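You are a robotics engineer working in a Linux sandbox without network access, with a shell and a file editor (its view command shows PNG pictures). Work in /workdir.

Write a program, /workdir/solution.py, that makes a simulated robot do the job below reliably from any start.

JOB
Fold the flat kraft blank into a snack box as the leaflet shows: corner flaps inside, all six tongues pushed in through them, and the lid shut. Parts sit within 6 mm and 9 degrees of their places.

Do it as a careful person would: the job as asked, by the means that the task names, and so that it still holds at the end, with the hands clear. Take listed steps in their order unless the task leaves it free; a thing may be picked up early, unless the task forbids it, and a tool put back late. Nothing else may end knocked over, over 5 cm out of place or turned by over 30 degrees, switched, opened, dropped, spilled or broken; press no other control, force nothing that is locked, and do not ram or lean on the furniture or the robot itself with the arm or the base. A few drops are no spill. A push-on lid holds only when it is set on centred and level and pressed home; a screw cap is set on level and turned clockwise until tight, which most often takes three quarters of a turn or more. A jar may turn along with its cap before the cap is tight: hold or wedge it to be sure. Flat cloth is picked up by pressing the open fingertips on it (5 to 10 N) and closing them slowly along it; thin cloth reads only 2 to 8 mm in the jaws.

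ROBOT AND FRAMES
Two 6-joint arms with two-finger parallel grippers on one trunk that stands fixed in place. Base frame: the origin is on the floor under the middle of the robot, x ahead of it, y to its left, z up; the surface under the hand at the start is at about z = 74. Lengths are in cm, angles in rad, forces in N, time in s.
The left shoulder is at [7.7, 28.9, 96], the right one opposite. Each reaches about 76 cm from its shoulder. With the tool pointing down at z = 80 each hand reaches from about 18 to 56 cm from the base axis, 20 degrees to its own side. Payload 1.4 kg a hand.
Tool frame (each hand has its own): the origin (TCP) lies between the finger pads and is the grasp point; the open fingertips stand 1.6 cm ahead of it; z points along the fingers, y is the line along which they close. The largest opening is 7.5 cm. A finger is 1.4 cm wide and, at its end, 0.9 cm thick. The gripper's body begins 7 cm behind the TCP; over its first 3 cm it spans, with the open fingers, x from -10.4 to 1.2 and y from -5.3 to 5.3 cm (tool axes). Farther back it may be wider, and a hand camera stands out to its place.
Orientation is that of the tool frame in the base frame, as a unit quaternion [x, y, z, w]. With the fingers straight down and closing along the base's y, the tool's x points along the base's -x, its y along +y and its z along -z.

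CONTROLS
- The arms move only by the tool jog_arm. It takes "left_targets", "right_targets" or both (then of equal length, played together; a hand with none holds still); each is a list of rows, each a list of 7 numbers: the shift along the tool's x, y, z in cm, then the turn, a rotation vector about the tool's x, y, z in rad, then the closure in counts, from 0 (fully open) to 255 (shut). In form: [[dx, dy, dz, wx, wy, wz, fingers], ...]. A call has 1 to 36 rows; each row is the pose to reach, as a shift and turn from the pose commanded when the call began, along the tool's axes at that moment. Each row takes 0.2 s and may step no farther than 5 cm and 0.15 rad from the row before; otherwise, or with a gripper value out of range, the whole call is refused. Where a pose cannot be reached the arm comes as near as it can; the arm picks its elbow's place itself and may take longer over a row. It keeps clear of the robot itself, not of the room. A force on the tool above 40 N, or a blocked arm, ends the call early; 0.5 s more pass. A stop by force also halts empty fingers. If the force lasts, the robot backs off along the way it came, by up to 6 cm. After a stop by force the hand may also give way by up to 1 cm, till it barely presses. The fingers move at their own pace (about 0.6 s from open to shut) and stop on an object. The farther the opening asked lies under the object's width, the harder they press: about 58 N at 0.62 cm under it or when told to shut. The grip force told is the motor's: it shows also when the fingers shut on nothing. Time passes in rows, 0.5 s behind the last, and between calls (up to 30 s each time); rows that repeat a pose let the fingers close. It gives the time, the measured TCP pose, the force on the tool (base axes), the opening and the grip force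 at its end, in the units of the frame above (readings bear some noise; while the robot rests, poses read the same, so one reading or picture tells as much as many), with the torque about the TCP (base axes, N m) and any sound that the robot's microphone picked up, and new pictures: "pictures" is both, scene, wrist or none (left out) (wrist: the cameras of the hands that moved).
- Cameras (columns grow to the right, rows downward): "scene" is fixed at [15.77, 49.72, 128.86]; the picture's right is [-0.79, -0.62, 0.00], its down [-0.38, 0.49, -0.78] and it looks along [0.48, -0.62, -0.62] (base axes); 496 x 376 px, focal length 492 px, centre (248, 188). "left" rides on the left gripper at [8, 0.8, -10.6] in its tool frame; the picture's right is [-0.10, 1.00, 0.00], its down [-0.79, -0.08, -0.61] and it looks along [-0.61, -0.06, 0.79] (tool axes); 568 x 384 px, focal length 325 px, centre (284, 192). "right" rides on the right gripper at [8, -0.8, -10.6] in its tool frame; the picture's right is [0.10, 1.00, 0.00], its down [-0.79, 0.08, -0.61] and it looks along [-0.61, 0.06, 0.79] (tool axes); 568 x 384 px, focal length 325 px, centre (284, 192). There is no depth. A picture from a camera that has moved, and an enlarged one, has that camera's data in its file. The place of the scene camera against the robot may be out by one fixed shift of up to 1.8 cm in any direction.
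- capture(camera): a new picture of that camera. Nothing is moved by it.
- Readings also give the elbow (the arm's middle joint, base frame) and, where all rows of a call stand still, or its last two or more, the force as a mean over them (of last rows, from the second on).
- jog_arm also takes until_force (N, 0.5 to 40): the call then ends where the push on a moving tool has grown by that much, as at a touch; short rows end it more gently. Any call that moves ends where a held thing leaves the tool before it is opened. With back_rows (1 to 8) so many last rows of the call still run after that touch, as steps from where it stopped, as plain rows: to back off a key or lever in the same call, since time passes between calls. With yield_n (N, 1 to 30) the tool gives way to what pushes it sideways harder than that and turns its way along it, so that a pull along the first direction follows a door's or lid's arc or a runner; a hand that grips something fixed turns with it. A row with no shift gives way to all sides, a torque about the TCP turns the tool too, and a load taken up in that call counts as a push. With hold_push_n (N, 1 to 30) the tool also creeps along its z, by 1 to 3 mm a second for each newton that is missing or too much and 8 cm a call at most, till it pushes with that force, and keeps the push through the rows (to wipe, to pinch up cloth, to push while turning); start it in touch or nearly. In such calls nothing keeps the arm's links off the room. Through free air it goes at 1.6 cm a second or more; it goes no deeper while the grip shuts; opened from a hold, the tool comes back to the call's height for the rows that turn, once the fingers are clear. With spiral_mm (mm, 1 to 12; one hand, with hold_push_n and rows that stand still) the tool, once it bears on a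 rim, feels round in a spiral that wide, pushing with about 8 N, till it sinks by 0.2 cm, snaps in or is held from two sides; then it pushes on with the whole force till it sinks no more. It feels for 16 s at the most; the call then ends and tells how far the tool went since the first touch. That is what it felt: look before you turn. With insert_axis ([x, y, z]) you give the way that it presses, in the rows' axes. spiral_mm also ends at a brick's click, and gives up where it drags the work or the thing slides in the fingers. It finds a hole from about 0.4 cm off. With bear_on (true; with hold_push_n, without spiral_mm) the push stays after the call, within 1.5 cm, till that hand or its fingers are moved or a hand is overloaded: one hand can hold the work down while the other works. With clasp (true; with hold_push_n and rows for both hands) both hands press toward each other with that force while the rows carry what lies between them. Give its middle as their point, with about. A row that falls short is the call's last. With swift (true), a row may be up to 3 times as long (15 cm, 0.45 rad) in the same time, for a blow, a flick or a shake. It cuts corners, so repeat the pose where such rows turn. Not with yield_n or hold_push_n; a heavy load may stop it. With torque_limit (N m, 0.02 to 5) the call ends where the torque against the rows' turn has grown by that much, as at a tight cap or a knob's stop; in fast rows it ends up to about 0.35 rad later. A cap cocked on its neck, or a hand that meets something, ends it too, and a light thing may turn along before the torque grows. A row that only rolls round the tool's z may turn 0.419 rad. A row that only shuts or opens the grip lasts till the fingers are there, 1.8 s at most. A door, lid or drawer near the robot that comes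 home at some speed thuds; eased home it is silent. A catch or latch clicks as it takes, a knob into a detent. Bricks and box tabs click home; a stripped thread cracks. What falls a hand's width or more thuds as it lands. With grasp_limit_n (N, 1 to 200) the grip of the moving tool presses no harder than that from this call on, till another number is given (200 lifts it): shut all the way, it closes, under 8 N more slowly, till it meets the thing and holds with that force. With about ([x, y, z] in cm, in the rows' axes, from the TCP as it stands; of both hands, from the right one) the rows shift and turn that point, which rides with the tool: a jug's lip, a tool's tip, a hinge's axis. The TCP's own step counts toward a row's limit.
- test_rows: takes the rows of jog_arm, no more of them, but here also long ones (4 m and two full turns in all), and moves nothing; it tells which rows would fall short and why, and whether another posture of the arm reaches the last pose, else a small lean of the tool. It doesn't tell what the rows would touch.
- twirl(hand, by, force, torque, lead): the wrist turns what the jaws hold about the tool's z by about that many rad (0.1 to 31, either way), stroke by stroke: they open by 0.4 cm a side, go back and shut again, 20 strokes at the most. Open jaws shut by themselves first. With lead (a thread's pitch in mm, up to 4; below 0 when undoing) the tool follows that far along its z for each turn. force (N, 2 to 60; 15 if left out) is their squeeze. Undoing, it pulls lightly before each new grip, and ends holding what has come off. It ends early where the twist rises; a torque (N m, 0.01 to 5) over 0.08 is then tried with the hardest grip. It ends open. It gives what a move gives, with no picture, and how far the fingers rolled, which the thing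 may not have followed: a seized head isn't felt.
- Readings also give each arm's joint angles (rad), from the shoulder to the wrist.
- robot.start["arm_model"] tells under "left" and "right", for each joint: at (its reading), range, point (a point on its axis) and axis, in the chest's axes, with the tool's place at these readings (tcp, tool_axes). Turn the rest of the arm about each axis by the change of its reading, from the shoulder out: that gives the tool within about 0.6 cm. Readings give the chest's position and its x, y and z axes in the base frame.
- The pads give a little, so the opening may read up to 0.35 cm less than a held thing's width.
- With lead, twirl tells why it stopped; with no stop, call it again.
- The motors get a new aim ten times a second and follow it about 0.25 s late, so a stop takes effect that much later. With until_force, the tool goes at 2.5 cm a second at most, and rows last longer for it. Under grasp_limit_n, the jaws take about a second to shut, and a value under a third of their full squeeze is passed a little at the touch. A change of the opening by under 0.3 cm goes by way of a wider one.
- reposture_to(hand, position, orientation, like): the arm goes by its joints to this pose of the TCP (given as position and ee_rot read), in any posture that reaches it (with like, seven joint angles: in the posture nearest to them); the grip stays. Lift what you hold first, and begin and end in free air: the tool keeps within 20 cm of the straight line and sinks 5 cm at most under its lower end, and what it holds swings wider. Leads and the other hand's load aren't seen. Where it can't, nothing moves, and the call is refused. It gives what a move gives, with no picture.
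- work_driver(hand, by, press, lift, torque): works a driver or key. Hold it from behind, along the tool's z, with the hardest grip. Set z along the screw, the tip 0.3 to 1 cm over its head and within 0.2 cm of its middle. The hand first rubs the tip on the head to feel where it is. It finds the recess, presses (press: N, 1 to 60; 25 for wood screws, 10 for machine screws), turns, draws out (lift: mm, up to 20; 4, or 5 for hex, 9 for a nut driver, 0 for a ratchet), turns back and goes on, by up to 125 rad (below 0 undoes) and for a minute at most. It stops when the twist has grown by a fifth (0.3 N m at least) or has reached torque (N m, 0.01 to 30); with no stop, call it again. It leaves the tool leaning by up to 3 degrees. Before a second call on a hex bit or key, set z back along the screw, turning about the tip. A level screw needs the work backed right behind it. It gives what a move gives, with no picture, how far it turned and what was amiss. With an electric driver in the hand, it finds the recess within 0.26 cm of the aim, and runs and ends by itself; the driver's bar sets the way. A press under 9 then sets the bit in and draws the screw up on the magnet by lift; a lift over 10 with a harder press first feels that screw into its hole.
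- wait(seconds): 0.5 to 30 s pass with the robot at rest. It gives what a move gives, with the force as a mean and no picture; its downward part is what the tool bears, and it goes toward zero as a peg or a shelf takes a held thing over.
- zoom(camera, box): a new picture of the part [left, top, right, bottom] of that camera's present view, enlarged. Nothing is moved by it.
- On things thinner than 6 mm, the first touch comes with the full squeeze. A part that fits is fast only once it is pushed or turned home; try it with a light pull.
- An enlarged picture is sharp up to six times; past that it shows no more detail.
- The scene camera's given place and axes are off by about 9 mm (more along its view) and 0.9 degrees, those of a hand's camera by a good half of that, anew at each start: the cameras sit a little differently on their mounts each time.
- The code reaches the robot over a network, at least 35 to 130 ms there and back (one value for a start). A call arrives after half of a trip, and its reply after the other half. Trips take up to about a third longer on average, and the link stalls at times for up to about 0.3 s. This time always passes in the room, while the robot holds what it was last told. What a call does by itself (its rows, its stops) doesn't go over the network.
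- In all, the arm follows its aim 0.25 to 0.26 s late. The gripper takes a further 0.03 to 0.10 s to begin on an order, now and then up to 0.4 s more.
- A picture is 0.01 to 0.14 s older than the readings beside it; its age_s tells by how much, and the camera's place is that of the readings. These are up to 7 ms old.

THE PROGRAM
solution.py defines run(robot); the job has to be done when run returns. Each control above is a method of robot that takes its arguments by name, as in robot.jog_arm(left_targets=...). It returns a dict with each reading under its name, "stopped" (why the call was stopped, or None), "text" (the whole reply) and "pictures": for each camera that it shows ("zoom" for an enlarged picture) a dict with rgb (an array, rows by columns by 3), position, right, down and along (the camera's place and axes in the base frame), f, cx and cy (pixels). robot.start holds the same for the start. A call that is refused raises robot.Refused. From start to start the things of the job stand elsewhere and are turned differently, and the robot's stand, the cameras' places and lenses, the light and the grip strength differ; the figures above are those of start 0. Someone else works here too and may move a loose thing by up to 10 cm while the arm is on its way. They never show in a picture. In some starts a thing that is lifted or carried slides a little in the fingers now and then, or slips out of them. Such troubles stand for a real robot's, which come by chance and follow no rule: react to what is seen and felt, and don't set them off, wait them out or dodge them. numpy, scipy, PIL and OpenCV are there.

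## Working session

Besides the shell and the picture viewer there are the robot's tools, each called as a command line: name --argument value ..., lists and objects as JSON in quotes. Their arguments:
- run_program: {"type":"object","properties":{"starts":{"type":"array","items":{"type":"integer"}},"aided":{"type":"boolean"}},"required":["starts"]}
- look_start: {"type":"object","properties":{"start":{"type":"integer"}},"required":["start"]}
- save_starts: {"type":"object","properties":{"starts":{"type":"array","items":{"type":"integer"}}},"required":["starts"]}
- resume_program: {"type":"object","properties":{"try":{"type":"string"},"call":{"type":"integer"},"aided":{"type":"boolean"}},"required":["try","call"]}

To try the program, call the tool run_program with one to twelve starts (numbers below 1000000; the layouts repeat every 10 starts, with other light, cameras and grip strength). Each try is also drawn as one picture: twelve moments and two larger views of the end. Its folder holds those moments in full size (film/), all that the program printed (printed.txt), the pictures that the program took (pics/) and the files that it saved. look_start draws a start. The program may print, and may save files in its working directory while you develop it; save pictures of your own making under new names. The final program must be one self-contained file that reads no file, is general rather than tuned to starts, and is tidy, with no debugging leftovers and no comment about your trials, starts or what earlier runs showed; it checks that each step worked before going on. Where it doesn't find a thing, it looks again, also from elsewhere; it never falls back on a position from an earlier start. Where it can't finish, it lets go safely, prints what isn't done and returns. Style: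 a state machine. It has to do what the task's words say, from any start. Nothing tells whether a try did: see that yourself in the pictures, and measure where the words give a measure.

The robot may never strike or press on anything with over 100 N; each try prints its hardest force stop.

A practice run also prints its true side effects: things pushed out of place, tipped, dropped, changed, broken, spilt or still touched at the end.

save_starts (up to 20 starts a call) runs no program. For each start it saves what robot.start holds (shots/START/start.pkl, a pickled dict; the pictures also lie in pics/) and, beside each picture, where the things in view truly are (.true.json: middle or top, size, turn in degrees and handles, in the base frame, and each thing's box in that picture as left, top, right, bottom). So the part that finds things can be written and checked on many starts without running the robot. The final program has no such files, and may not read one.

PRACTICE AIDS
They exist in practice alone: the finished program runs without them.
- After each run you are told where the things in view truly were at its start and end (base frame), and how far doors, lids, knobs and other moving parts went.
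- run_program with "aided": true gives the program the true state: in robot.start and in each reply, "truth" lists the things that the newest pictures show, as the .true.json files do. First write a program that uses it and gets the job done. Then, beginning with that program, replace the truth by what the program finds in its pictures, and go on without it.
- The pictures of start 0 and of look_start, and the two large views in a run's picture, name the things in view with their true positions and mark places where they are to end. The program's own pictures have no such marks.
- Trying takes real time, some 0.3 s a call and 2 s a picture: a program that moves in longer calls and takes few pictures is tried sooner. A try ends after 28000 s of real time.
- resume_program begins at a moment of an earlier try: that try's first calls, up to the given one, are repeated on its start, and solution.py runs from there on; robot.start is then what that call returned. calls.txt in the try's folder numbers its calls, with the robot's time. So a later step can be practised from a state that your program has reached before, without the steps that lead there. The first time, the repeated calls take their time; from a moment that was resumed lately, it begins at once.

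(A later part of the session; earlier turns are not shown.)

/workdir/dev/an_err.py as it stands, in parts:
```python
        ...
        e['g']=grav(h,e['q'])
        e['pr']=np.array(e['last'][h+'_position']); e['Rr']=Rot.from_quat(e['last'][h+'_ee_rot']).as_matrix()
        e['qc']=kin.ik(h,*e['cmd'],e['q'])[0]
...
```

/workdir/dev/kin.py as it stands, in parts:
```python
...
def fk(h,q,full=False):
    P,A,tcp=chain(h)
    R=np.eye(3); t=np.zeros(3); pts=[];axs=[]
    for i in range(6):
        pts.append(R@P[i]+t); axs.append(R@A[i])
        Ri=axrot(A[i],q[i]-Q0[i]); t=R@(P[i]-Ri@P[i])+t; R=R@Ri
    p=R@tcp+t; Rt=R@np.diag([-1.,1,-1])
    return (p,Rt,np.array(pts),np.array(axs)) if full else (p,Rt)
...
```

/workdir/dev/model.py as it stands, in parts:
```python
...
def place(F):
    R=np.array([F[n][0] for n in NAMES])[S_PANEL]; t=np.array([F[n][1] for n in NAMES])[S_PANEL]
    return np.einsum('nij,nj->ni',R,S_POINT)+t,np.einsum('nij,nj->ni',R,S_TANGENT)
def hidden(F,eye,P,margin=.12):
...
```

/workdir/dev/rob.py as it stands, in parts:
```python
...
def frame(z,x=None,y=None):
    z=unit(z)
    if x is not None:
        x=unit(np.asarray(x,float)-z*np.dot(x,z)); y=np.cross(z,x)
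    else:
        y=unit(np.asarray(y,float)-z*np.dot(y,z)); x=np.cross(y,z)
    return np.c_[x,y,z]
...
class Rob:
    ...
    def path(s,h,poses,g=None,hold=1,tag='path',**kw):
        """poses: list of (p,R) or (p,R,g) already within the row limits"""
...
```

```bash
cd /workdir && mkdir -p src && cat > src/a_geom.py <<'EOF'
import cv2
import numpy as np
from scipy.ndimage import gaussian_filter1d, maximum_filter1d
from scipy.spatial.transform import Rotation

# ---------------------------------------------------------------- geometry

X, Y, Z = np.eye(3)
TABLE = 74.0


def vec(*parts):
    return np.array(parts, float)


def unit(v):
    v = np.asarray(v, float)
    return v / np.linalg.norm(v)


def skew(v):
    return np.array([[0, -v[2], v[1]], [v[2], 0, -v[0]], [-v[1], v[0], 0.0]])


def rot(v):
    """The rotation matrix of a rotation vector."""
    angle = np.linalg.norm(v)
    if angle < 1e-12:
        return np.eye(3)
    k = skew(np.asarray(v) / angle)
    return np.eye(3) + np.sin(angle) * k + (1 - np.cos(angle)) * k @ k


def rotvec(matrix):
    return Rotation.from_matrix(matrix).as_rotvec()


def turn(axis, degrees):
    return rot(unit(axis) * np.radians(degrees))


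class Pose:
    """A rigid frame. `a @ b` chains frames, or carries points out of frame a."""

    def __init__(self, p=(0, 0, 0), R=np.eye(3)):
        self.p, self.R = np.array(p, float), np.array(R, float)

    def __matmul__(self, other):
        if isinstance(other, Pose):
            return Pose(self.p + self.R @ other.p, self.R @ other.R)
        return np.asarray(other, float) @ self.R.T + self.p

    def inv(self):
        return Pose(-self.R.T @ self.p, self.R.T)

    def shifted(self, by):
        return Pose(self.p + by, self.R)

    def backed(self, distance):
        return self.shifted(-distance * self.R[:, 2])

    def toward(self, other, share):
        return Pose(self.p + share * (other.p - self.p), self.R @ rot(share * rotvec(self.R.T @ other.R)))

    def gap(self, other):
        return np.linalg.norm(other.p - self.p), np.linalg.norm(rotvec(self.R.T @ other.R))


def hinge(point, axis, degrees):
    R = turn(axis, degrees)
    return Pose(point - R @ point, R)


def aim(z, x=None, y=None):
    """Tool axes with the fingers along z, and x or y as near as can be to the one given."""
    z = unit(z)
    if x is None:
        x = np.cross(y, z)
    x = unit(x - z * np.dot(x, z))
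    return np.c_[x, np.cross(z, x), z]
EOF
cat > src/b_arm.py <<'EOF'
from a_geom import *  # DEV

# ---------------------------------------------------------------- arm model

TIP = 1.6  # Hand poses in this program are those of the fingertips, this far ahead of the TCP.
JOINT_LOW = vec(-2.583, -1.536, 0.035, -1.536, 0.035, -2.059)
JOINT_HIGH = vec(3.019, 2.059, 3.054, 1.536, 3.107, 2.059)
JOINT_SQUARE = vec(0, 0, np.pi / 2, np.pi / 2, np.pi / 2, 0)
UPPER_ARM, FOREARM, FOREARM_RISE, WRIST_DROP = 26.4, 24.5, 6.0, 7.4
WRIST_IN_HAND = vec(-4.4, 0, -16.625 - TIP)
LINK_MASS = vec(0, 1.47, 0.98, 0.47, 0.4, 0.6)
DOWN = np.diag([-1.0, 1, -1])

# What is calibrated: joint zeros, shift and turn of the arm's foot, sag per N m, shift and turn of the camera.
ZEROS, FOOT, SAG, MOUNT = slice(0, 6), slice(6, 12), slice(12, 16), slice(16, 22)
CAL_MEAN = np.r_[np.zeros(12), np.radians([0.05, 0.05, 0.5, 0.3]), np.zeros(6)]
CAL_SPREAD = np.r_[np.radians([1.5, 1.5, 1.5, 3, 3, 3]), 1, 1, 0.7, np.radians([0.6, 0.8, 0.5]),
                   np.radians([0.1, 0.15, 0.3, 0.3]), 0.4, 0.4, 0.7, np.radians([0.7, 0.7, 0.7])]


class ArmModel:
    """Kinematics of one arm, both as its motors read and, after calibration, as it truly is."""

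    def __init__(self, side):
        self.side = side
        y = 30.0 * side
        self.points = np.array([[6, y, 91.9], [8, y, 96], [8, y, 122.4],
                                [32.5, y, 128.4], [36.45, y, 121], [32.5, y, 117.5]])
        self.axes = np.array([-side * Z, Y, Y, Y, side * X, side * Z])
        self.square = Pose((28.1, y, 104.375 - TIP), DOWN)
        self.cal = CAL_MEAN.copy()
        self.mount = Pose()

    def forward(self, q):
        """The hand's pose, and each joint's point and axis."""
        R, t, points, axes = np.eye(3), np.zeros(3), [], []
        for point, axis, angle in zip(self.points, self.axes, q - JOINT_SQUARE):
            points.append(R @ point + t)
            axes.append(R @ axis)
            step = rot(axis * angle)
            R, t = R @ step, t + R @ (point - step @ point)
        return Pose(t, R) @ self.square, np.array(points), np.array(axes)

    def inverse(self, pose):
        """Joint angles for a hand pose, or None beyond the arm's length."""
        wrist = pose @ WRIST_IN_HAND - vec(6, 30 * self.side, 96)
        swing = np.arctan2(wrist[1], wrist[0])
        R = rot(Z * -swing) @ pose.R
        pitch, yaw = np.arctan2(-R[0, 2], -R[2, 2]), np.arcsin(np.clip(R[1, 2], -1, 1))
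        rest = (rot(Y * pitch) @ rot(X * yaw)).T @ R @ DOWN
        out = np.hypot(wrist[0], wrist[1]) - 2 + WRIST_DROP * np.sin(pitch)
        up = wrist[2] + WRIST_DROP * np.cos(pitch)
        fore, span = np.hypot(FOREARM, FOREARM_RISE), np.hypot(out, up)
        if not abs(UPPER_ARM - fore) < span < UPPER_ARM + fore:
            return None
        elbow = np.arccos((UPPER_ARM ** 2 + fore ** 2 - span ** 2) / (2 * UPPER_ARM * fore))
        shoulder = np.arctan2(out, up) - np.arcsin(fore * np.sin(elbow) / span)
        bend = np.pi / 2 - elbow + np.arctan2(FOREARM_RISE, FOREARM)
        angles = vec(-self.side * swing, shoulder, bend, pitch - shoulder - bend,
                     self.side * yaw, self.side * np.arctan2(rest[1, 0], rest[0, 0]))
        return angles + JOINT_SQUARE

    def load(self, q):
        """Gravity's torque on joints 2 to 5."""
        pose, points, axes = self.forward(q)
        centres = np.array([points[0], (points[1] + points[2]) / 2, (points[2] + points[3]) / 2,
                            points[4], points[5], pose @ (-4, 0, -10.6)])
        return np.array([-0.0981 * np.cross(LINK_MASS[j:] @ (centres[j:] - points[j]), Z) @ axes[j]
                         for j in range(1, 5)])

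    def slack(self, q):
        return self.cal[ZEROS] + np.r_[0, self.cal[SAG] * (self.load(q) - vec(10.5, 4.8, 0, 0)), 0]

    def foot(self):
        R = rot(self.cal[FOOT][3:])
        return Pose(self.points[0] - R @ self.points[0] + self.cal[FOOT][:3], R)

    def true_pose(self, q):
        return self.foot() @ self.forward(q + self.slack(q))[0]

    def joints_for(self, pose, margin=0.03):
        """The motor angles that truly bring the hand to a pose, or None."""
        q = self.inverse(self.foot().inv() @ pose)
        if q is None:
            return None
        q = q - self.slack(q - self.cal[ZEROS])
        return q if np.all(q > JOINT_LOW + margin) and np.all(q < JOINT_HIGH - margin) else None

    def camera_in_hand(self):
        return Pose(self.mount.p + self.cal[MOUNT][:3], rot(self.cal[MOUNT][3:]) @ self.mount.R)

    def camera(self, q):
        return self.true_pose(q) @ self.camera_in_hand()

    def camera_slopes(self, q):
        """How the camera shifts and turns, in base axes, with each calibrated number."""
        hand, points, axes = self.forward(q + self.slack(q))
        eye = hand @ self.camera_in_hand().p
        joints = np.r_[np.cross(axes, eye - points).T, axes.T]
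        none = np.zeros((3, 3))
        foot = np.block([[np.eye(3), -skew(eye - self.points[0])], [none, np.eye(3)]])
        sag = joints[:, 1:5] * (self.load(q) - vec(10.5, 4.8, 0, 0))
        return np.c_[joints, foot, sag, np.block([[hand.R, none], [none, hand.R]])]
EOF
cat > /tmp/t.py <<'EOF'
import sys; sys.path.insert(0,'/workdir/src'); sys.path.insert(0,'/workdir/dev')
from b_arm import *
import kin,time
rng=np.random.default_rng(0)
for side,h in ((1,'left'),(-1,'right')):
    A=ArmModel(side); e=0
    for i in range(300):
        q=rng.uniform([-.5,0,.5,-1,.5,-2],[1,1.2,2.2,1.5,2.6,2])
        P=A.forward(q)[0]; p,R=kin.fk(h,q); q2=A.inverse(P)
        e=max(e,np.abs(p+1.6*R[:,2]-P.p).max(),np.abs(R-P.R).max())
        if np.abs(q2-q).max()>1e-6: print(q,q2)
    print(e)
t=time.time(); [A.joints_for(P) for i in range(100)]; print((time.time()-t)/100)
EOF
python3 /tmp/t.py | head
```

```text
[ 0.45544253  0.32374406  0.56965499 -0.95868091  2.2078675   1.65102231] [0.45544253 0.32374406 0.56965499 5.3245044  2.2078675  1.65102231]
[ 0.92520252  0.03663849  0.61238744 -0.93046023  1.89848374 -1.11906924] [ 0.92520252  0.03663849  0.61238744  5.35272507  1.89848374 -1.11906924]
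2.842170943040401e-14
2.842170943040401e-14
0.0013695502281188966
```

```bash
cd /workdir && cat > src/c_card.py <<'EOF'
from b_arm import *  # DEV

# ---------------------------------------------------------------- the card

# The blank's plan, in cm: the origin is the middle of the floor, x runs to the right wall, y to the lid.
# Each part has its parent, a point of its crease, the way it lies from there and its rectangle.
PARTS = {
    "floor": (None, (0, 0), (0, 0), (-6.9, 6.9, -5.7, 5.7)),
    "front": ("floor", (0, -5.7), (0, -1), (-6.77, 6.77, -12.0, -5.7)),
    "back": ("floor", (0, 5.7), (0, 1), (-6.77, 6.77, 5.7, 12.1)),
    "lid": ("back", (0, 12.1), (0, 1), (-7.53, 7.53, 12.1, 23.9)),
    "lip": ("lid", (0, 23.9), (0, 1), (-7.38, 7.38, 23.9, 26.8)),
}
SIDES = {"L": -1, "R": 1}
HOLES, TONGUES = {}, {}


def d_shape(middle, way, width, length):
    """The outline of a hole or tongue, from the middle of its straight side."""
    middle, way, radius = vec(*middle), vec(*way), width / 2
    across = vec(way[1], -way[0]) * radius
    arc = [middle + way * (length - radius + radius * np.sin(a)) + across * np.cos(a)
           for a in np.linspace(0, np.pi, 9)]
    return np.array([middle + across] + arc + [middle - across])


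def add_side(n, s):
    for name, parent, near, far, low, high in (
            ("wall", "floor", 6.9, 13.2, -5.7, 5.7), ("frontflap", "front", 6.77, 12.27, -11.9, -5.85),
            ("backflap", "back", 6.77, 10.17, 5.85, 11.9), ("skirt", "lid", 7.53, 10.43, 12.4, 23.88),
            ("lidflap", "lip", 7.38, 11.0, 24.02, 26.77)):
        PARTS[name + n] = (parent, (s * near, (low + high) / 2), (s, 0), (*sorted((s * near, s * far)), low, high))
    for name, parent, x, y, width, length in (
            ("fronttongue", "wall", 12.37, -3.9, 1.84, 1.71), ("backtongue", "wall", 12.37, 3.9, 1.84, 1.71),
            ("lidtongue", "skirt", 9.86, 21.72, 1.46, 1.35)):
        PARTS[name + n] = (parent + n, (s * x, y), (-s, 0), None)
        TONGUES[name + n] = d_shape((s * x, y), (-s, 0), width, length)
    HOLES["frontflap" + n] = d_shape((s * 8.57, -11.39), (0, 1), 2.1, 2.04)
    HOLES["backflap" + n] = d_shape((s * 8.57, 11.39), (0, -1), 2.1, 2.04)
    HOLES["lidflap" + n] = d_shape((s * 9.54, 26.37), (0, -1), 1.7, 1.65)


for side_name, side_sign in SIDES.items():
    add_side(side_name, side_sign)
NAMES = list(PARTS)
PANELS = [name for name in NAMES if PARTS[name][3]]
AS_CUT = dict.fromkeys(NAMES, 0.0) | dict.fromkeys(("front", "wallL", "wallR", "skirtL", "skirtR", "lip"), 12.0)


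def creases_to(name):
    return [name] + creases_to(PARTS[name][0]) if PARTS[name][0] else []


MOVED_BY = np.array([[crease in creases_to(name) for crease in NAMES] for name in NAMES], float)


class Card:
    """The card's state: the pose of its floor and the angle of every crease, in degrees."""

    def __init__(self, pose, angles):
        self.pose, self.angles = pose, dict(angles)
        self.frames, self.creases = {"floor": pose}, {"floor": (pose.p, np.zeros(3))}
        for name in NAMES[1:]:
            parent, point, way, _ = PARTS[name]
            point, axis, frame = vec(*point, 0), vec(way[1], -way[0], 0), self.frames[parent]
            self.frames[name] = frame @ hinge(point, axis, angles[name])
            self.creases[name] = (frame @ point, frame.R @ axis)

    def folded(self, **angles):
        return Card(self.pose, self.angles | angles)

    def moved(self, pose):
        return Card(pose, self.angles)

    def corners(self, name):
        x0, x1, y0, y1 = PARTS[name][3]
        return self.frames[name] @ [(x0, y0, 0), (x1, y0, 0), (x1, y1, 0), (x0, y1, 0)]

    def hides(self, eye, points, margin=0.12):
        """Which points lie behind a panel, seen from the eye."""
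        hidden = np.zeros(len(points), bool)
        for name in PANELS:
            x0, x1, y0, y1 = PARTS[name][3]
            back = self.frames[name].inv()
            start, ends = back @ eye, back @ points
            crossing = (start[2] * ends[:, 2] < 0) & (np.abs(ends[:, 2]) > 0.06)
            share = start[2] / np.where(crossing, start[2] - ends[:, 2], 1)
            x, y = (start[:2] + (ends[:, :2] - start[:2]) * share[:, None]).T
            hidden |= crossing & (x > x0 - margin) & (x < x1 + margin) & (y > y0 - margin) & (y < y1 + margin)
        return hidden

    def edge_points(self):
        """Points along all edges and creases, and the direction of the line at each."""
        R = np.array([self.frames[name].R for name in NAMES])[EDGE_PART]
        p = np.array([self.frames[name].p for name in NAMES])[EDGE_PART]
        return np.einsum("nij,nj->ni", R, EDGE_POINT) + p, np.einsum("nij,nj->ni", R, EDGE_WAY)


RIM, CREASE, SLIT = range(3)


def trace_edges():
    rows = []

    def line(name, a, b, kind, trim=0.0):
        a, b = vec(*a, 0), vec(*b, 0)
        length = np.linalg.norm(b - a) - 2 * trim
        count = max(1, round(length / 0.35))
        rows.extend((NAMES.index(name), kind, *(a + unit(b - a) * (trim + (k + 0.5) * length / count)), *unit(b - a))
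                    for k in range(count))

    def on_crease(name, middle, axis):
        _, point, way, _ = PARTS[name]
        return way[axis] != 0 and abs(middle[axis] - point[axis]) < 0.01

    for name in PANELS:
        x0, x1, y0, y1 = PARTS[name][3]
        ring = [(x0, y0), (x1, y0), (x1, y1), (x0, y1), (x0, y0)]
        for a, b in zip(ring, ring[1:]):
            middle, axis = (vec(*a) + b) / 2, int(a[1] == b[1])
            if on_crease(name, middle, axis):
                line(name, a, b, CREASE, 0.12)
            elif not any(PARTS[child][0] == name and on_crease(child, middle, axis) for child in PANELS):
                line(name, a, b, RIM, 0.12)
    for name, outline in HOLES.items():
        for a, b in zip(outline, np.roll(outline, 1, 0)):
            line(name, a, b, RIM)
    for name, outline in TONGUES.items():
        for a, b in zip(outline, outline[1:]):
            line(name, a, b, SLIT)
            line(PARTS[name][0], b, a, SLIT)
    rows = np.array(rows)
    return rows[:, 0].astype(int), rows[:, 1].astype(int), rows[:, 2:5], rows[:, 5:8]


EDGE_PART, EDGE_KIND, EDGE_POINT, EDGE_WAY = trace_edges()
EOF
cat > src/d_vision.py <<'EOF'
from c_card import *  # DEV

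# ---------------------------------------------------------------- seeing

DARK = 80  # Nothing but the robot is darker than this.


def stated_pose(picture):
    u, _, v = np.linalg.svd(np.c_[picture["right"], picture["down"], picture["along"]])
    return Pose(picture["position"], u @ v)


class View:
    """A picture and the pose of its camera."""

    def __init__(self, picture, pose):
        self.rgb, self.pose, self.prior = picture["rgb"], pose, pose
        self.f, self.centre = picture["f"], vec(picture["cx"], picture["cy"]) - 0.5
        self.size = vec(*self.rgb.shape[1::-1])
        self.tone = np.log(self.rgb.astype("f4") + 12)

    def project(self, points):
        """Pixels, and the points in the camera's axes."""
        seen = (points - self.pose.p) @ self.pose.R
        return self.centre + self.f * seen[..., :2] / np.maximum(seen[..., 2:], 1), seen

    def inside(self, pixels, seen, border=3):
        return np.all((pixels > border) & (pixels < self.size - 1 - border), -1) & (seen[..., 2] > 2)

    def lines(self, card):
        """Of the card's edge points that face this camera: number, place, pixel, direction, place in the camera."""
        points, ways = card.edge_points()
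        index = np.flatnonzero(~card.hides(self.pose.p, points))
        pixels, seen = self.project(points[index])
        along = self.project(points[index] + 0.05 * ways[index])[0] - pixels
        return index, points[index], pixels, along / (np.linalg.norm(along, axis=1)[:, None] + 1e-9), seen

    def read(self, image, pixels):
        return cv2.remap(image, pixels[..., 0].astype("f4"), pixels[..., 1].astype("f4"),
                         cv2.INTER_LINEAR, borderMode=cv2.BORDER_REPLICATE)

    def edge_field(self, blur):
        """The direction of the edges at each pixel, as the cosine and sine of twice its angle."""
        smooth = cv2.GaussianBlur(self.tone, (0, 0), 1.2)
        gx, gy = cv2.Sobel(smooth, cv2.CV_32F, 1, 0) / 8, cv2.Sobel(smooth, cv2.CV_32F, 0, 1) / 8
        xx, yy, xy = (gx * gx).sum(2), (gy * gy).sum(2), (gx * gy).sum(2)
        field = np.stack([yy - xx, -2 * xy], -1) / (xx + yy + 2e-4)[..., None]
        field[cv2.dilate((self.rgb.max(2) < DARK).astype("u1"), np.ones((5, 5))) > 0] = 0
        return cv2.GaussianBlur(field, (0, 0), blur) - cv2.GaussianBlur(field, (0, 0), 5 * blur)

    def align(self, card, reach=60):
        """Turn and shift the camera so that the card's lines lie roughly on those of the picture."""
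        half = reach // 2
        field = cv2.resize(self.edge_field(1.5), None, fx=0.5, fy=0.5, interpolation=cv2.INTER_AREA)
        shape, field = field.shape, np.pad(field, ((half, half), (half, half), (0, 0)))
        _, _, pixels, along, seen = self.lines(card)
        angle, best = np.arctan2(along[:, 1], along[:, 0]), (-np.inf,)
        for roll in np.radians(np.arange(-7.5, 7.6, 1.5)):
            for scale in (0.94, 0.97, 1, 1.03, 1.06):
                moved = (pixels - self.centre) @ rot(Z * roll)[:2, :2].T * scale + self.centre
                ok = self.inside(moved, seen)
                cells, twice = (moved[ok] / 2).astype(int), 2 * (angle[ok] + roll)
                stencil = np.zeros(shape, "f4")
                np.add.at(stencil, (cells[:, 1], cells[:, 0]), np.c_[np.cos(twice), np.sin(twice)])
                _, score, _, (u, v) = cv2.minMaxLoc(cv2.matchTemplate(field, stencil, cv2.TM_CCORR))
                best = max(best, (score, roll, scale, 2 * (u - half), 2 * (v - half)))
        _, roll, scale, du, dv = best
        self.pose = self.pose @ Pose(R=rot(vec(dv / self.f, -du / self.f, -roll)))
        self.pose = self.pose.backed(np.median(seen[:, 2]) * (1 / scale - 1))

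    def match(self, card, reach):
        """Look across each line of the card for the picture's edge, within reach pixels."""
        lines = self.lines(card)
        index, points, pixels, along, seen = (item[self.inside(lines[2], lines[4])] for item in lines)
        if not len(index):
            return None
        across, steps = np.c_[-along[:, 1], along[:, 0]], np.arange(-reach - 4, reach + 4.01, 0.5)
        rays = pixels[:, None] + steps[:, None] * across[:, None]
        profile = sum(self.read(self.tone, rays + k * along[:, None]) for k in (-1.5, 0, 1.5)) / 3
        dark = maximum_filter1d(profile.max(2) < np.log(DARK + 12), 9, axis=1)
        step = 2 * np.linalg.norm(gaussian_filter1d(profile, 1.6, axis=1, order=1), axis=2)
        groove = 12 * gaussian_filter1d(profile.mean(2), 2.4, axis=1, order=2)
        strength = np.where((EDGE_KIND[index] == RIM)[:, None], step, groove)
        before, at, after, steps = strength[:, :-2], strength[:, 1:-1], strength[:, 2:], steps[1:-1]
        peak = (at > before) & (at >= after) & (at > 0.008) & ~dark[:, 1:-1] & (np.abs(steps) <= reach)
        trust = np.where(peak, at / (np.abs(at) + 0.03), 0)
        pick = np.arange(len(index)), (trust * np.exp(-0.85 * (steps / reach) ** 2)).argmax(1)
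        bend = np.minimum(before[pick] - 2 * at[pick] + after[pick], -1e-9)
        offset = steps[pick[1]] + 0.5 * np.clip(0.5 * (before[pick] - after[pick]) / bend, -0.5, 0.5)
        slope = np.c_[across, -(across * seen[:, :2]).sum(1) / seen[:, 2]] * self.f / seen[:, 2:]
        return dict(index=index, points=points, slope=slope @ self.pose.R.T, offset=offset, trust=trust[pick],
                    open=~dark[:, dark.shape[1] // 2], scale=self.f / seen[:, 2])


class Fit:
    """Fits the card's pose and creases, and the cameras' poses, to the edges in some views.

    Each is held to its first value within a spread: cm and degrees for poses, degrees for creases."""

    def __init__(self, card, views, pose_spread, crease_spread, view_spread, reaches=(10, 7, 5, 3, 3, 2)):
        self.prior, self.card, self.views = card, card, views
        in_radians = vec(1, 1, 1, *np.radians([1, 1, 1]))
        spread = np.r_[vec(*pose_spread) * in_radians, np.radians([crease_spread.get(n, 0) for n in NAMES]),
                       np.tile(vec(*view_spread) * in_radians, len(views))]
        self.weight = 1 / np.maximum(spread, 1e-5) ** 2
        for reach in reaches:
            self.step(reach)
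        self.matches = [view.match(self.card, 2) for view in views]

    def drift(self):
        def apart(now, then):
            return np.r_[now.p - then.p, rotvec(now.R @ then.R.T)]
        return np.concatenate([apart(self.card.pose, self.prior.pose),
                               np.radians([self.card.angles[n] - self.prior.angles[n] for n in NAMES])]
                              + [apart(view.pose, view.prior) for view in self.views])

    def step(self, reach):
        card, first = self.card, 6 + len(NAMES)
        pivots, axes = (np.array([card.creases[name][k] for name in NAMES]) for k in (0, 1))
        blocks = [np.zeros((0, len(self.weight) + 3))]
        for k, view in enumerate(self.views):
            found = view.match(card, reach)
            if found is None:
                continue
            slope, points = found["slope"], found["points"]
            rows = np.zeros((len(slope), len(self.weight)))
            rows[:, :6] = np.c_[slope, np.cross(points - card.pose.p, slope)]
            rows[:, 6:first] = ((np.cross(points, slope) @ axes.T - slope @ np.cross(axes, pivots).T)
                                * MOVED_BY[EDGE_PART[found["index"]]])
            rows[:, first + 6 * k:first + 6 * k + 6] = -np.c_[slope, np.cross(points - view.pose.p, slope)]
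            noise = np.hypot(max(0.35 * reach, 0.6), 0.025 * found["scale"])
            blocks.append(np.c_[rows, found["offset"], found["trust"], noise])
        table = np.vstack(blocks)
        rows, (offset, trust, noise) = table[:, :-3], table[:, -3:].T
        drift, change = self.drift(), np.zeros(len(self.weight))
        for _ in range(5):
            weight = 0.25 * trust / (noise ** 2 + 2 * (offset - rows @ change) ** 2)
            self.information = rows.T @ (rows * weight[:, None]) + np.diag(self.weight)
            change = np.linalg.solve(self.information, rows.T @ (weight * offset) - self.weight * drift)
        self.card = Card(Pose(card.pose.p + change[:3], rot(change[3:6]) @ card.pose.R),
                         {n: card.angles[n] + np.degrees(d) for n, d in zip(NAMES, change[6:first])})
        for view, d in zip(self.views, change[first:].reshape(-1, 6)):
            view.pose = Pose(view.pose.p + d[:3], rot(d[3:]) @ view.pose.R)

    def support(self, names=NAMES):
        """How many of the edge points of these parts lie on an edge, and how many are in open view."""
        hits = shown = 0
        for found in filter(None, self.matches):
            mine = np.isin(EDGE_PART[found["index"]], [NAMES.index(name) for name in names]) & found["open"]
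            hits += np.sum(mine & (found["trust"] > 0) & (np.abs(found["offset"]) < 0.8 + 0.03 * found["scale"]))
            shown += np.sum(mine)
        return int(hits), int(shown)
EOF
cat > src/e_motion.py <<'EOF'
from d_vision import *  # DEV

# ---------------------------------------------------------------- moving

SHUT, OPEN, WIDEST = 0.0, 7.5, 7.5
FRICTION = vec(2, 5.5, 3.5, 4.5, 3.5, 3.3) / 1000  # How far each joint trails its command, in rad.


class Trouble(Exception):
    """A step did not go as planned."""


class Hand:
    """One arm: its model, what it was last told and what it last read."""

    def __init__(self, name, reply):
        self.name, self.model = name, ArmModel(1 if name == "left" else -1)
        self.read(reply)
        self.resync()
        self.gap = OPEN

    def read(self, reply):
        self.reading = Pose(reply[self.name + "_position"],
                            Rotation.from_quat(reply[self.name + "_ee_rot"]).as_matrix())
        q = np.delete(vec(*reply[self.name + "_joint angles"]), 2)
        pose, points, axes = self.model.forward(q)
        tcp = pose.backed(TIP).p
        slopes = np.cross(axes, tcp - points).T
        self.q = q + slopes.T @ np.linalg.solve(slopes @ slopes.T + 100 * np.eye(3), self.reading.p - tcp)
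        self.opening, self.force = reply[self.name + "_opening"], vec(*reply[self.name + "_force"])

    def resync(self):
        self.sent, self.goal, self.trim = self.reading, self.q, np.zeros(6)

    @property
    def pose(self):
        return self.model.true_pose(self.q)

    @property
    def target(self):
        return self.model.true_pose(self.goal)

    def joints_for(self, pose):
        q = self.model.joints_for(pose)
        if q is None:
            raise Trouble(f"the {self.name} hand cannot reach {pose.p.round(1)}")
        return q

    def row(self, q, gap):
        """Take the next aim, led by what friction holds back. Gives the TCP's pose and the closure."""
        moving = np.clip(np.abs(q - self.goal) / FRICTION, 0, 1)
        self.trim = self.trim + moving * (np.sign(q - self.goal) * FRICTION - self.trim)
        self.goal, self.gap = q, gap
        return self.model.forward(q + self.trim)[0].backed(TIP), 255 * (1 - gap / WIDEST)

    def line(self, poses, step=1.0, gap=None):
        """Joint angles and openings along straight lines through the poses."""
        track, last = [], self.target
        for pose in poses:
            shift, angle = last.gap(pose)
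            count = max(1, int(np.ceil(max(shift / step, angle / min(0.11, 0.1 * step)))))
            track += [self.joints_for(last.toward(pose, (k + 1) / count)) for k in range(count)]
            last = pose
        return [(q, self.gap if gap is None else gap) for q in track]

    def swing(self, pose, gap=None):
        """Joint angles and openings along the straight line in joint space."""
        end, count = self.joints_for(pose), 1
        while True:
            track = [self.goal + (end - self.goal) * k / count for k in range(count + 1)]
            poses = [self.model.forward(q)[0] for q in track]
            worst = max(max(shift / 3.2, angle / 0.125) for shift, angle in map(Pose.gap, poses, poses[1:]))
            if worst <= 1:
                return [(q, self.gap if gap is None else gap) for q in track[1:]]
            count = max(count + 1, int(count * worst))


class Rig:
    """The robot with its two hands and three cameras."""

    def __init__(self, robot):
        self.robot = robot
        self.left, self.right = self.hands = Hand("left", robot.start), Hand("right", robot.start)
        self.sounds = []
        for hand in self.hands:
            hand.model.mount = hand.reading.backed(-TIP).inv() @ stated_pose(robot.start["pictures"][hand.name])

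    def other(self, hand):
        return self.right if hand is self.left else self.left

    def call(self, control, **arguments):
        reply = getattr(self.robot, control)(**arguments)
        if "left_position" in reply:
            for hand in self.hands:
                hand.read(reply)
        return reply

    def play(self, tracks, rest=0, **options):
        """Run the hands along their tracks together. A shorter track waits at its end."""
        count = max(map(len, tracks.values())) + rest
        for first in range(0, count, 36):
            targets = {}
            for hand, track in tracks.items():
                back, rows = hand.sent.inv(), []
                for k in range(first, min(first + 36, count)):
                    hand.sent, closure = hand.row(*track[min(k, len(track) - 1)])
                    shift = back @ hand.sent
                    rows.append([*map(float, shift.p), *map(float, rotvec(shift.R)), int(round(closure))])
                targets[hand.name + "_targets"] = rows
            reply = self.call("jog_arm", **targets, **options)
            if reply["stopped"] or "out of reach" in reply["text"]:
                for hand in tracks:
                    hand.resync()
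                raise Trouble(f"a move ended early: {reply['stopped'] or reply['text']}")
        return reply

    def move(self, hand, *poses, step=1.0, gap=None, rest=0):
        return self.play({hand: hand.line(poses, step, gap)}, rest)

    def swing(self, hand, pose, gap=None, rest=0):
        return self.play({hand: hand.swing(pose, gap)}, rest)

    def grip(self, hand, gap, **options):
        return self.play({hand: [(hand.goal, gap)]}, 1, **options)

    def settle(self, hand, within=0.08, tries=3):
        """Lead the command until the hand has come to its goal."""
        for _ in range(tries):
            if np.linalg.norm(hand.target.p - hand.pose.p) < within:
                break
            hand.trim = np.clip(hand.trim + 0.9 * (hand.goal - hand.q), -0.03, 0.03)
            self.play({hand: [(hand.goal, hand.gap)]})

    def picture(self, camera, box=None):
        if box is None:
            return self.call("capture", camera=camera)["pictures"][camera]
        return self.call("zoom", camera=camera, box=[int(edge) for edge in box])["pictures"]["zoom"]

    def view(self, hand, box=None):
        return View(self.picture(hand.name, box), hand.model.camera(hand.q))
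EOF
cat > src/f_calib.py <<'EOF'
from e_motion import *  # DEV

# ---------------------------------------------------------------- calibration

STILL = (0, 0, 0, 0, 0, 0)
FINGER_MARK = vec(0.55, 0.1, -0.1)  # The middle of a fingertip's outline, from the inner edge of its end.


def find_fingertip(view, guess):
    """The pixel in the middle of the last 3 mm of the dark finger whose tip is near the guess."""
    grey = cv2.GaussianBlur(view.rgb.max(2).astype("f4"), (0, 0), 1.0)
    threshold = (np.percentile(grey, 3) + np.percentile(grey, 70)) / 2
    count, labels, stats, _ = cv2.connectedComponentsWithStats((grey < min(threshold, 110)).astype("u1"))
    low = [k for k in range(1, count) if stats[k, 1] + stats[k, 3] == len(grey) and stats[k, 1] > 0]
    if not low:
        return None
    v, u = np.nonzero(labels == max(low, key=lambda k: stats[k, 4]))
    end = v < v.min() + 0.2 * view.f / guess[2]
    return vec(u[end].mean(), v[end].mean())


class Calibration:
    """Gathers what the hand cameras saw of the still blank and of their own fingers, and fits the arm models."""

    def __init__(self, hands, card):
        self.hands, self.card = hands, card
        self.sights, self.marks = [], []

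    def add_sight(self, hand, view, first):
        if first:
            view.align(self.card)
        view.prior = view.pose
        fit = Fit(self.card, [view], STILL, {}, (1, 1, 1, 3, 3, 3), (14, 10, 7, 5, 3, 3, 2, 2))
        hits, shown = fit.support()
        if hits < max(200, 0.65 * shown):
            return False
        self.sights.append((self.hands.index(hand), hand.q, self.card.pose.inv() @ view.pose))
        self.solve()
        return True

    def solve(self):
        size = len(CAL_MEAN)
        for _ in range(3):
            rows = [np.c_[np.diag(1 / np.tile(CAL_SPREAD, 2)), np.zeros((2 * size, 3))],
                    np.c_[np.zeros((3, 2 * size)), np.eye(3) / 100]]
            misses = [(CAL_MEAN - hand.model.cal) / CAL_SPREAD for hand in self.hands] + [np.zeros(3)]
            for k, q, seen in self.sights:
                model, seen = self.hands[k].model, self.card.pose @ seen
                camera, slopes = model.camera(q), np.zeros((6, 2 * size + 3))
                slopes[:, k * size:(k + 1) * size] = model.camera_slopes(q)
                slopes[:, -3:] = -np.c_[np.eye(6)[:, :2], np.r_[np.cross(Z, seen.p - self.card.pose.p), Z]]
                weigh = np.block([[np.eye(3) / 0.07, -skew(18 * seen.R[:, 2]) / 0.07],
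                                  [np.zeros((3, 3)), np.eye(3) / 0.0025]])
                rows.append(weigh @ slopes)
                misses.append(weigh @ np.r_[seen.p - camera.p, rotvec(seen.R @ camera.R.T)])
            for k, point, ray in self.marks:
                camera = self.hands[k].model.camera_in_hand()
                arm = point - camera.p
                seen = arm @ camera.R
                weigh = np.c_[np.eye(2), -seen[:2] / seen[2]] @ camera.R.T / 0.015
                slopes = np.zeros((2, 2 * size + 3))
                slopes[:, k * size + MOUNT.start:k * size + MOUNT.stop] = weigh @ np.c_[-np.eye(3), skew(arm)]
                rows.append(slopes)
                misses.append((ray * seen[2] - seen[:2]) / 0.015)
            change = np.linalg.lstsq(np.vstack(rows), np.concatenate(misses), rcond=None)[0]
            for k, hand in enumerate(self.hands):
                hand.model.cal += change[k * size:(k + 1) * size]
            pose = self.card.pose
            self.card = self.card.moved(Pose(pose.p + (*change[-3:-1], 0), rot(Z * change[-1]) @ pose.R))
        self.misses = misses[3:]
EOF
cat > dev/devkit.py <<'EOF'
"""Development helpers: logging proxy, snapshots for resume_program, overlays."""
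import sys,os,pickle,glob,time
sys.path.insert(0,'/workdir/src')
import numpy as np, cv2
np.set_printoptions(precision=2,suppress=True,linewidth=220)
TN={'kraft snack box front wall':'front','kraft snack box back wall':'back','kraft snack box lid':'lid','kraft snack box lid lip':'lip'}
for s,n in (('left','L'),('right','R')):
    for a,b in (('wall','wall'),('front corner flap','frontflap'),('back corner flap','backflap'),('lid skirt','skirt'),('lid corner flap','lidflap'),('front tongue','fronttongue'),('back tongue','backtongue'),('lid tongue','lidtongue')):
        TN[f'kraft snack box {s} {a}']=b+n
class Proxy:
    def __init__(s,robot,n=0):
        s.r=robot; s.start=robot.start; s.Refused=robot.Refused; s.n=n; s.truth={}; s.box=None; s.note(robot.start)
    def note(s,r):
        for t in r.get('truth',[]) or []:
            if t['name'] in TN: s.truth[TN[t['name']]]=(t['now'],s.n)
            elif t['name']=='kraft snack box': s.box=(t,s.n)
    def __getattr__(s,k):
        def f(**kw):
            r=getattr(s.r,k)(**kw); s.n+=1; s.note(r)
            if k not in('capture','zoom','test_rows'):
                ex=[l for l in r['text'].split('\n') if not l.startswith(('left_','right_','time_s','chest','left joints','right joints'))]
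                if r['stopped'] or ex: print('  NOTE',s.n,r['stopped'],ex)
            return r
        return f
    def __getstate__(s): return {'n':s.n}
    def __setstate__(s,d): s.__dict__.update(d)
    def fresh(s,since):
        return {k:v for k,(v,n) in s.truth.items() if n>=since}
def snap(obj,rig,name=''):
    pickle.dump(obj,open(f'snap_{rig.robot.n}.pkl','wb')); print(f'SNAP {os.path.basename(os.getcwd())} call {rig.robot.n} {name}')
def load(run,n,robot):
    obj=pickle.load(open(f'/workdir/runs/{run}/snap_{n}.pkl','rb'))
    rig=obj['rig'] if isinstance(obj,dict) else obj.rig
    rig.robot=Proxy(robot,n); return obj
def draw(view,card,scale=1.0):
    from c_card import EDGE_KIND
    im=cv2.resize(view.rgb,None,fx=scale,fy=scale,interpolation=cv2.INTER_CUBIC)
    idx,_,px,_,seen=view.lines(card)
    for i,u,ok in zip(idx,px,view.inside(px,seen,0)):
        u=(u+.5)*scale-.5
        if ok: cv2.circle(im,(int(u[0]*16),int(u[1]*16)),12,[(255,0,0),(0,0,255),(0,160,0)][EDGE_KIND[i]],-1,cv2.LINE_AA,4)
    return im
def save(name,im): cv2.imwrite(name,im[...,::-1])
EOF
cat > solution.py <<'EOF'
import sys,os,time
sys.path.insert(0,'/workdir/dev')
from devkit import *
from f_calib import *
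def run(robot):
    robot=Proxy(robot); rig=Rig(robot)
    T=robot.box[0]
    card=Card(Pose((*T['centre'][:2],74.05),turn(Z,T['yaw'])),AS_CUT)
    cal=Calibration(rig.hands,card)
    park={h:Pose((28,38*h.model.side,97),DOWN) for h in rig.hands}
    for h in rig.hands:
        q=h.joints_for(park[h]); P=h.model.forward(q)[0].backed(TIP)
        rig.call('reposture_to',hand=h.name,position=P.p.tolist(),orientation=Rotation.from_matrix(P.R).as_quat().tolist(),like=np.insert(q,2,0).tolist())
        h.sent,h.goal=P,q
    rng=np.random.default_rng(1); tips=[]
    for h in rig.hands:
        n=0; poses=[]
        while len(poses)<10:
            p=card.pose@[rng.uniform(-12,8),rng.uniform(-8,18),rng.uniform(5,12)]
            az=rng.uniform(-np.pi,np.pi); tilt=rng.uniform(0.2,1.0)
            R=rot([np.cos(az)*tilt,np.sin(az)*tilt,0])@rot([0,0,rng.uniform(-np.pi,np.pi)])@DOWN
            P=Pose(p,R); q=h.model.joints_for(P,.2)
            if q is None: continue
            if min((P@[x,y,-8.6])[2] for x in (-10.4,1.2) for y in (-5.3,5.3))<81: continue
            c=P@h.model.mount; al=c.R[:,2]
            if al[2]>-.5: continue
            hit=card.pose.inv()@(c.p+al*(74-c.p[2])/al[2])
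            if abs(hit[0])>6 or not -4<hit[1]<16 or (P@[-10,0,-9.6])[0]>card.pose.p[0]+8: continue
            poses.append((q,P))
        cur=h.goal
        while poses:
            k=min(range(len(poses)),key=lambda k:np.abs(poses[k][0]-cur).max()); cur,P=poses.pop(k)
            rig.swing(h,P,gap=SHUT,rest=1); e0=h.pose.p-h.target.p
            t=time.time(); v=rig.view(h); ok=cal.add_sight(h,v,n<2); n+=1
            print(h.name,ok,'track',e0,'surprise',v.pose.p-h.model.camera(h.q).p,'%.1fs'%(time.time()-t))
        P=Pose(card.pose@[-3,6*h.model.side+6,6],turn(Z,-30*h.model.side)@DOWN)
        rig.swing(h,P)
        for g in (7.5,4.5,2.0):
            rig.grip(h,g); rig.grip(h,g)
            for s in (-1,1):
                pt=FINGER_MARK*[1,s,1]+Y*s*h.opening/2
                cam=h.model.camera_in_hand(); d=cam.inv()@pt; u=vec(284,192)+324.6*d[:2]/d[2]
                v=rig.view(h,[u[0]-24,u[1]-16,u[0]+24,u[1]+16]); px=find_fingertip(v,d)
                ray=(px-v.centre)/v.f; tips.append((h.name,s,h.opening,ray,cam)); print(h.name,s,h.opening,ray*324.6,d[:2]/d[2]*324.6)
        rig.swing(h,park[h],gap=SHUT)
    for h in rig.hands: print(h.name,np.degrees(h.model.cal[ZEROS]),h.model.cal[6:9],np.degrees(h.model.cal[9:16]),h.model.cal[16:19],np.degrees(h.model.cal[19:]))
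    print(np.array(cal.misses).std(0),cal.card.pose.p,np.degrees(rotvec(cal.card.pose.R)),T)
    snap(dict(rig=rig,cal=cal,tips=tips),rig)
EOF
```

```text
(no output)
```

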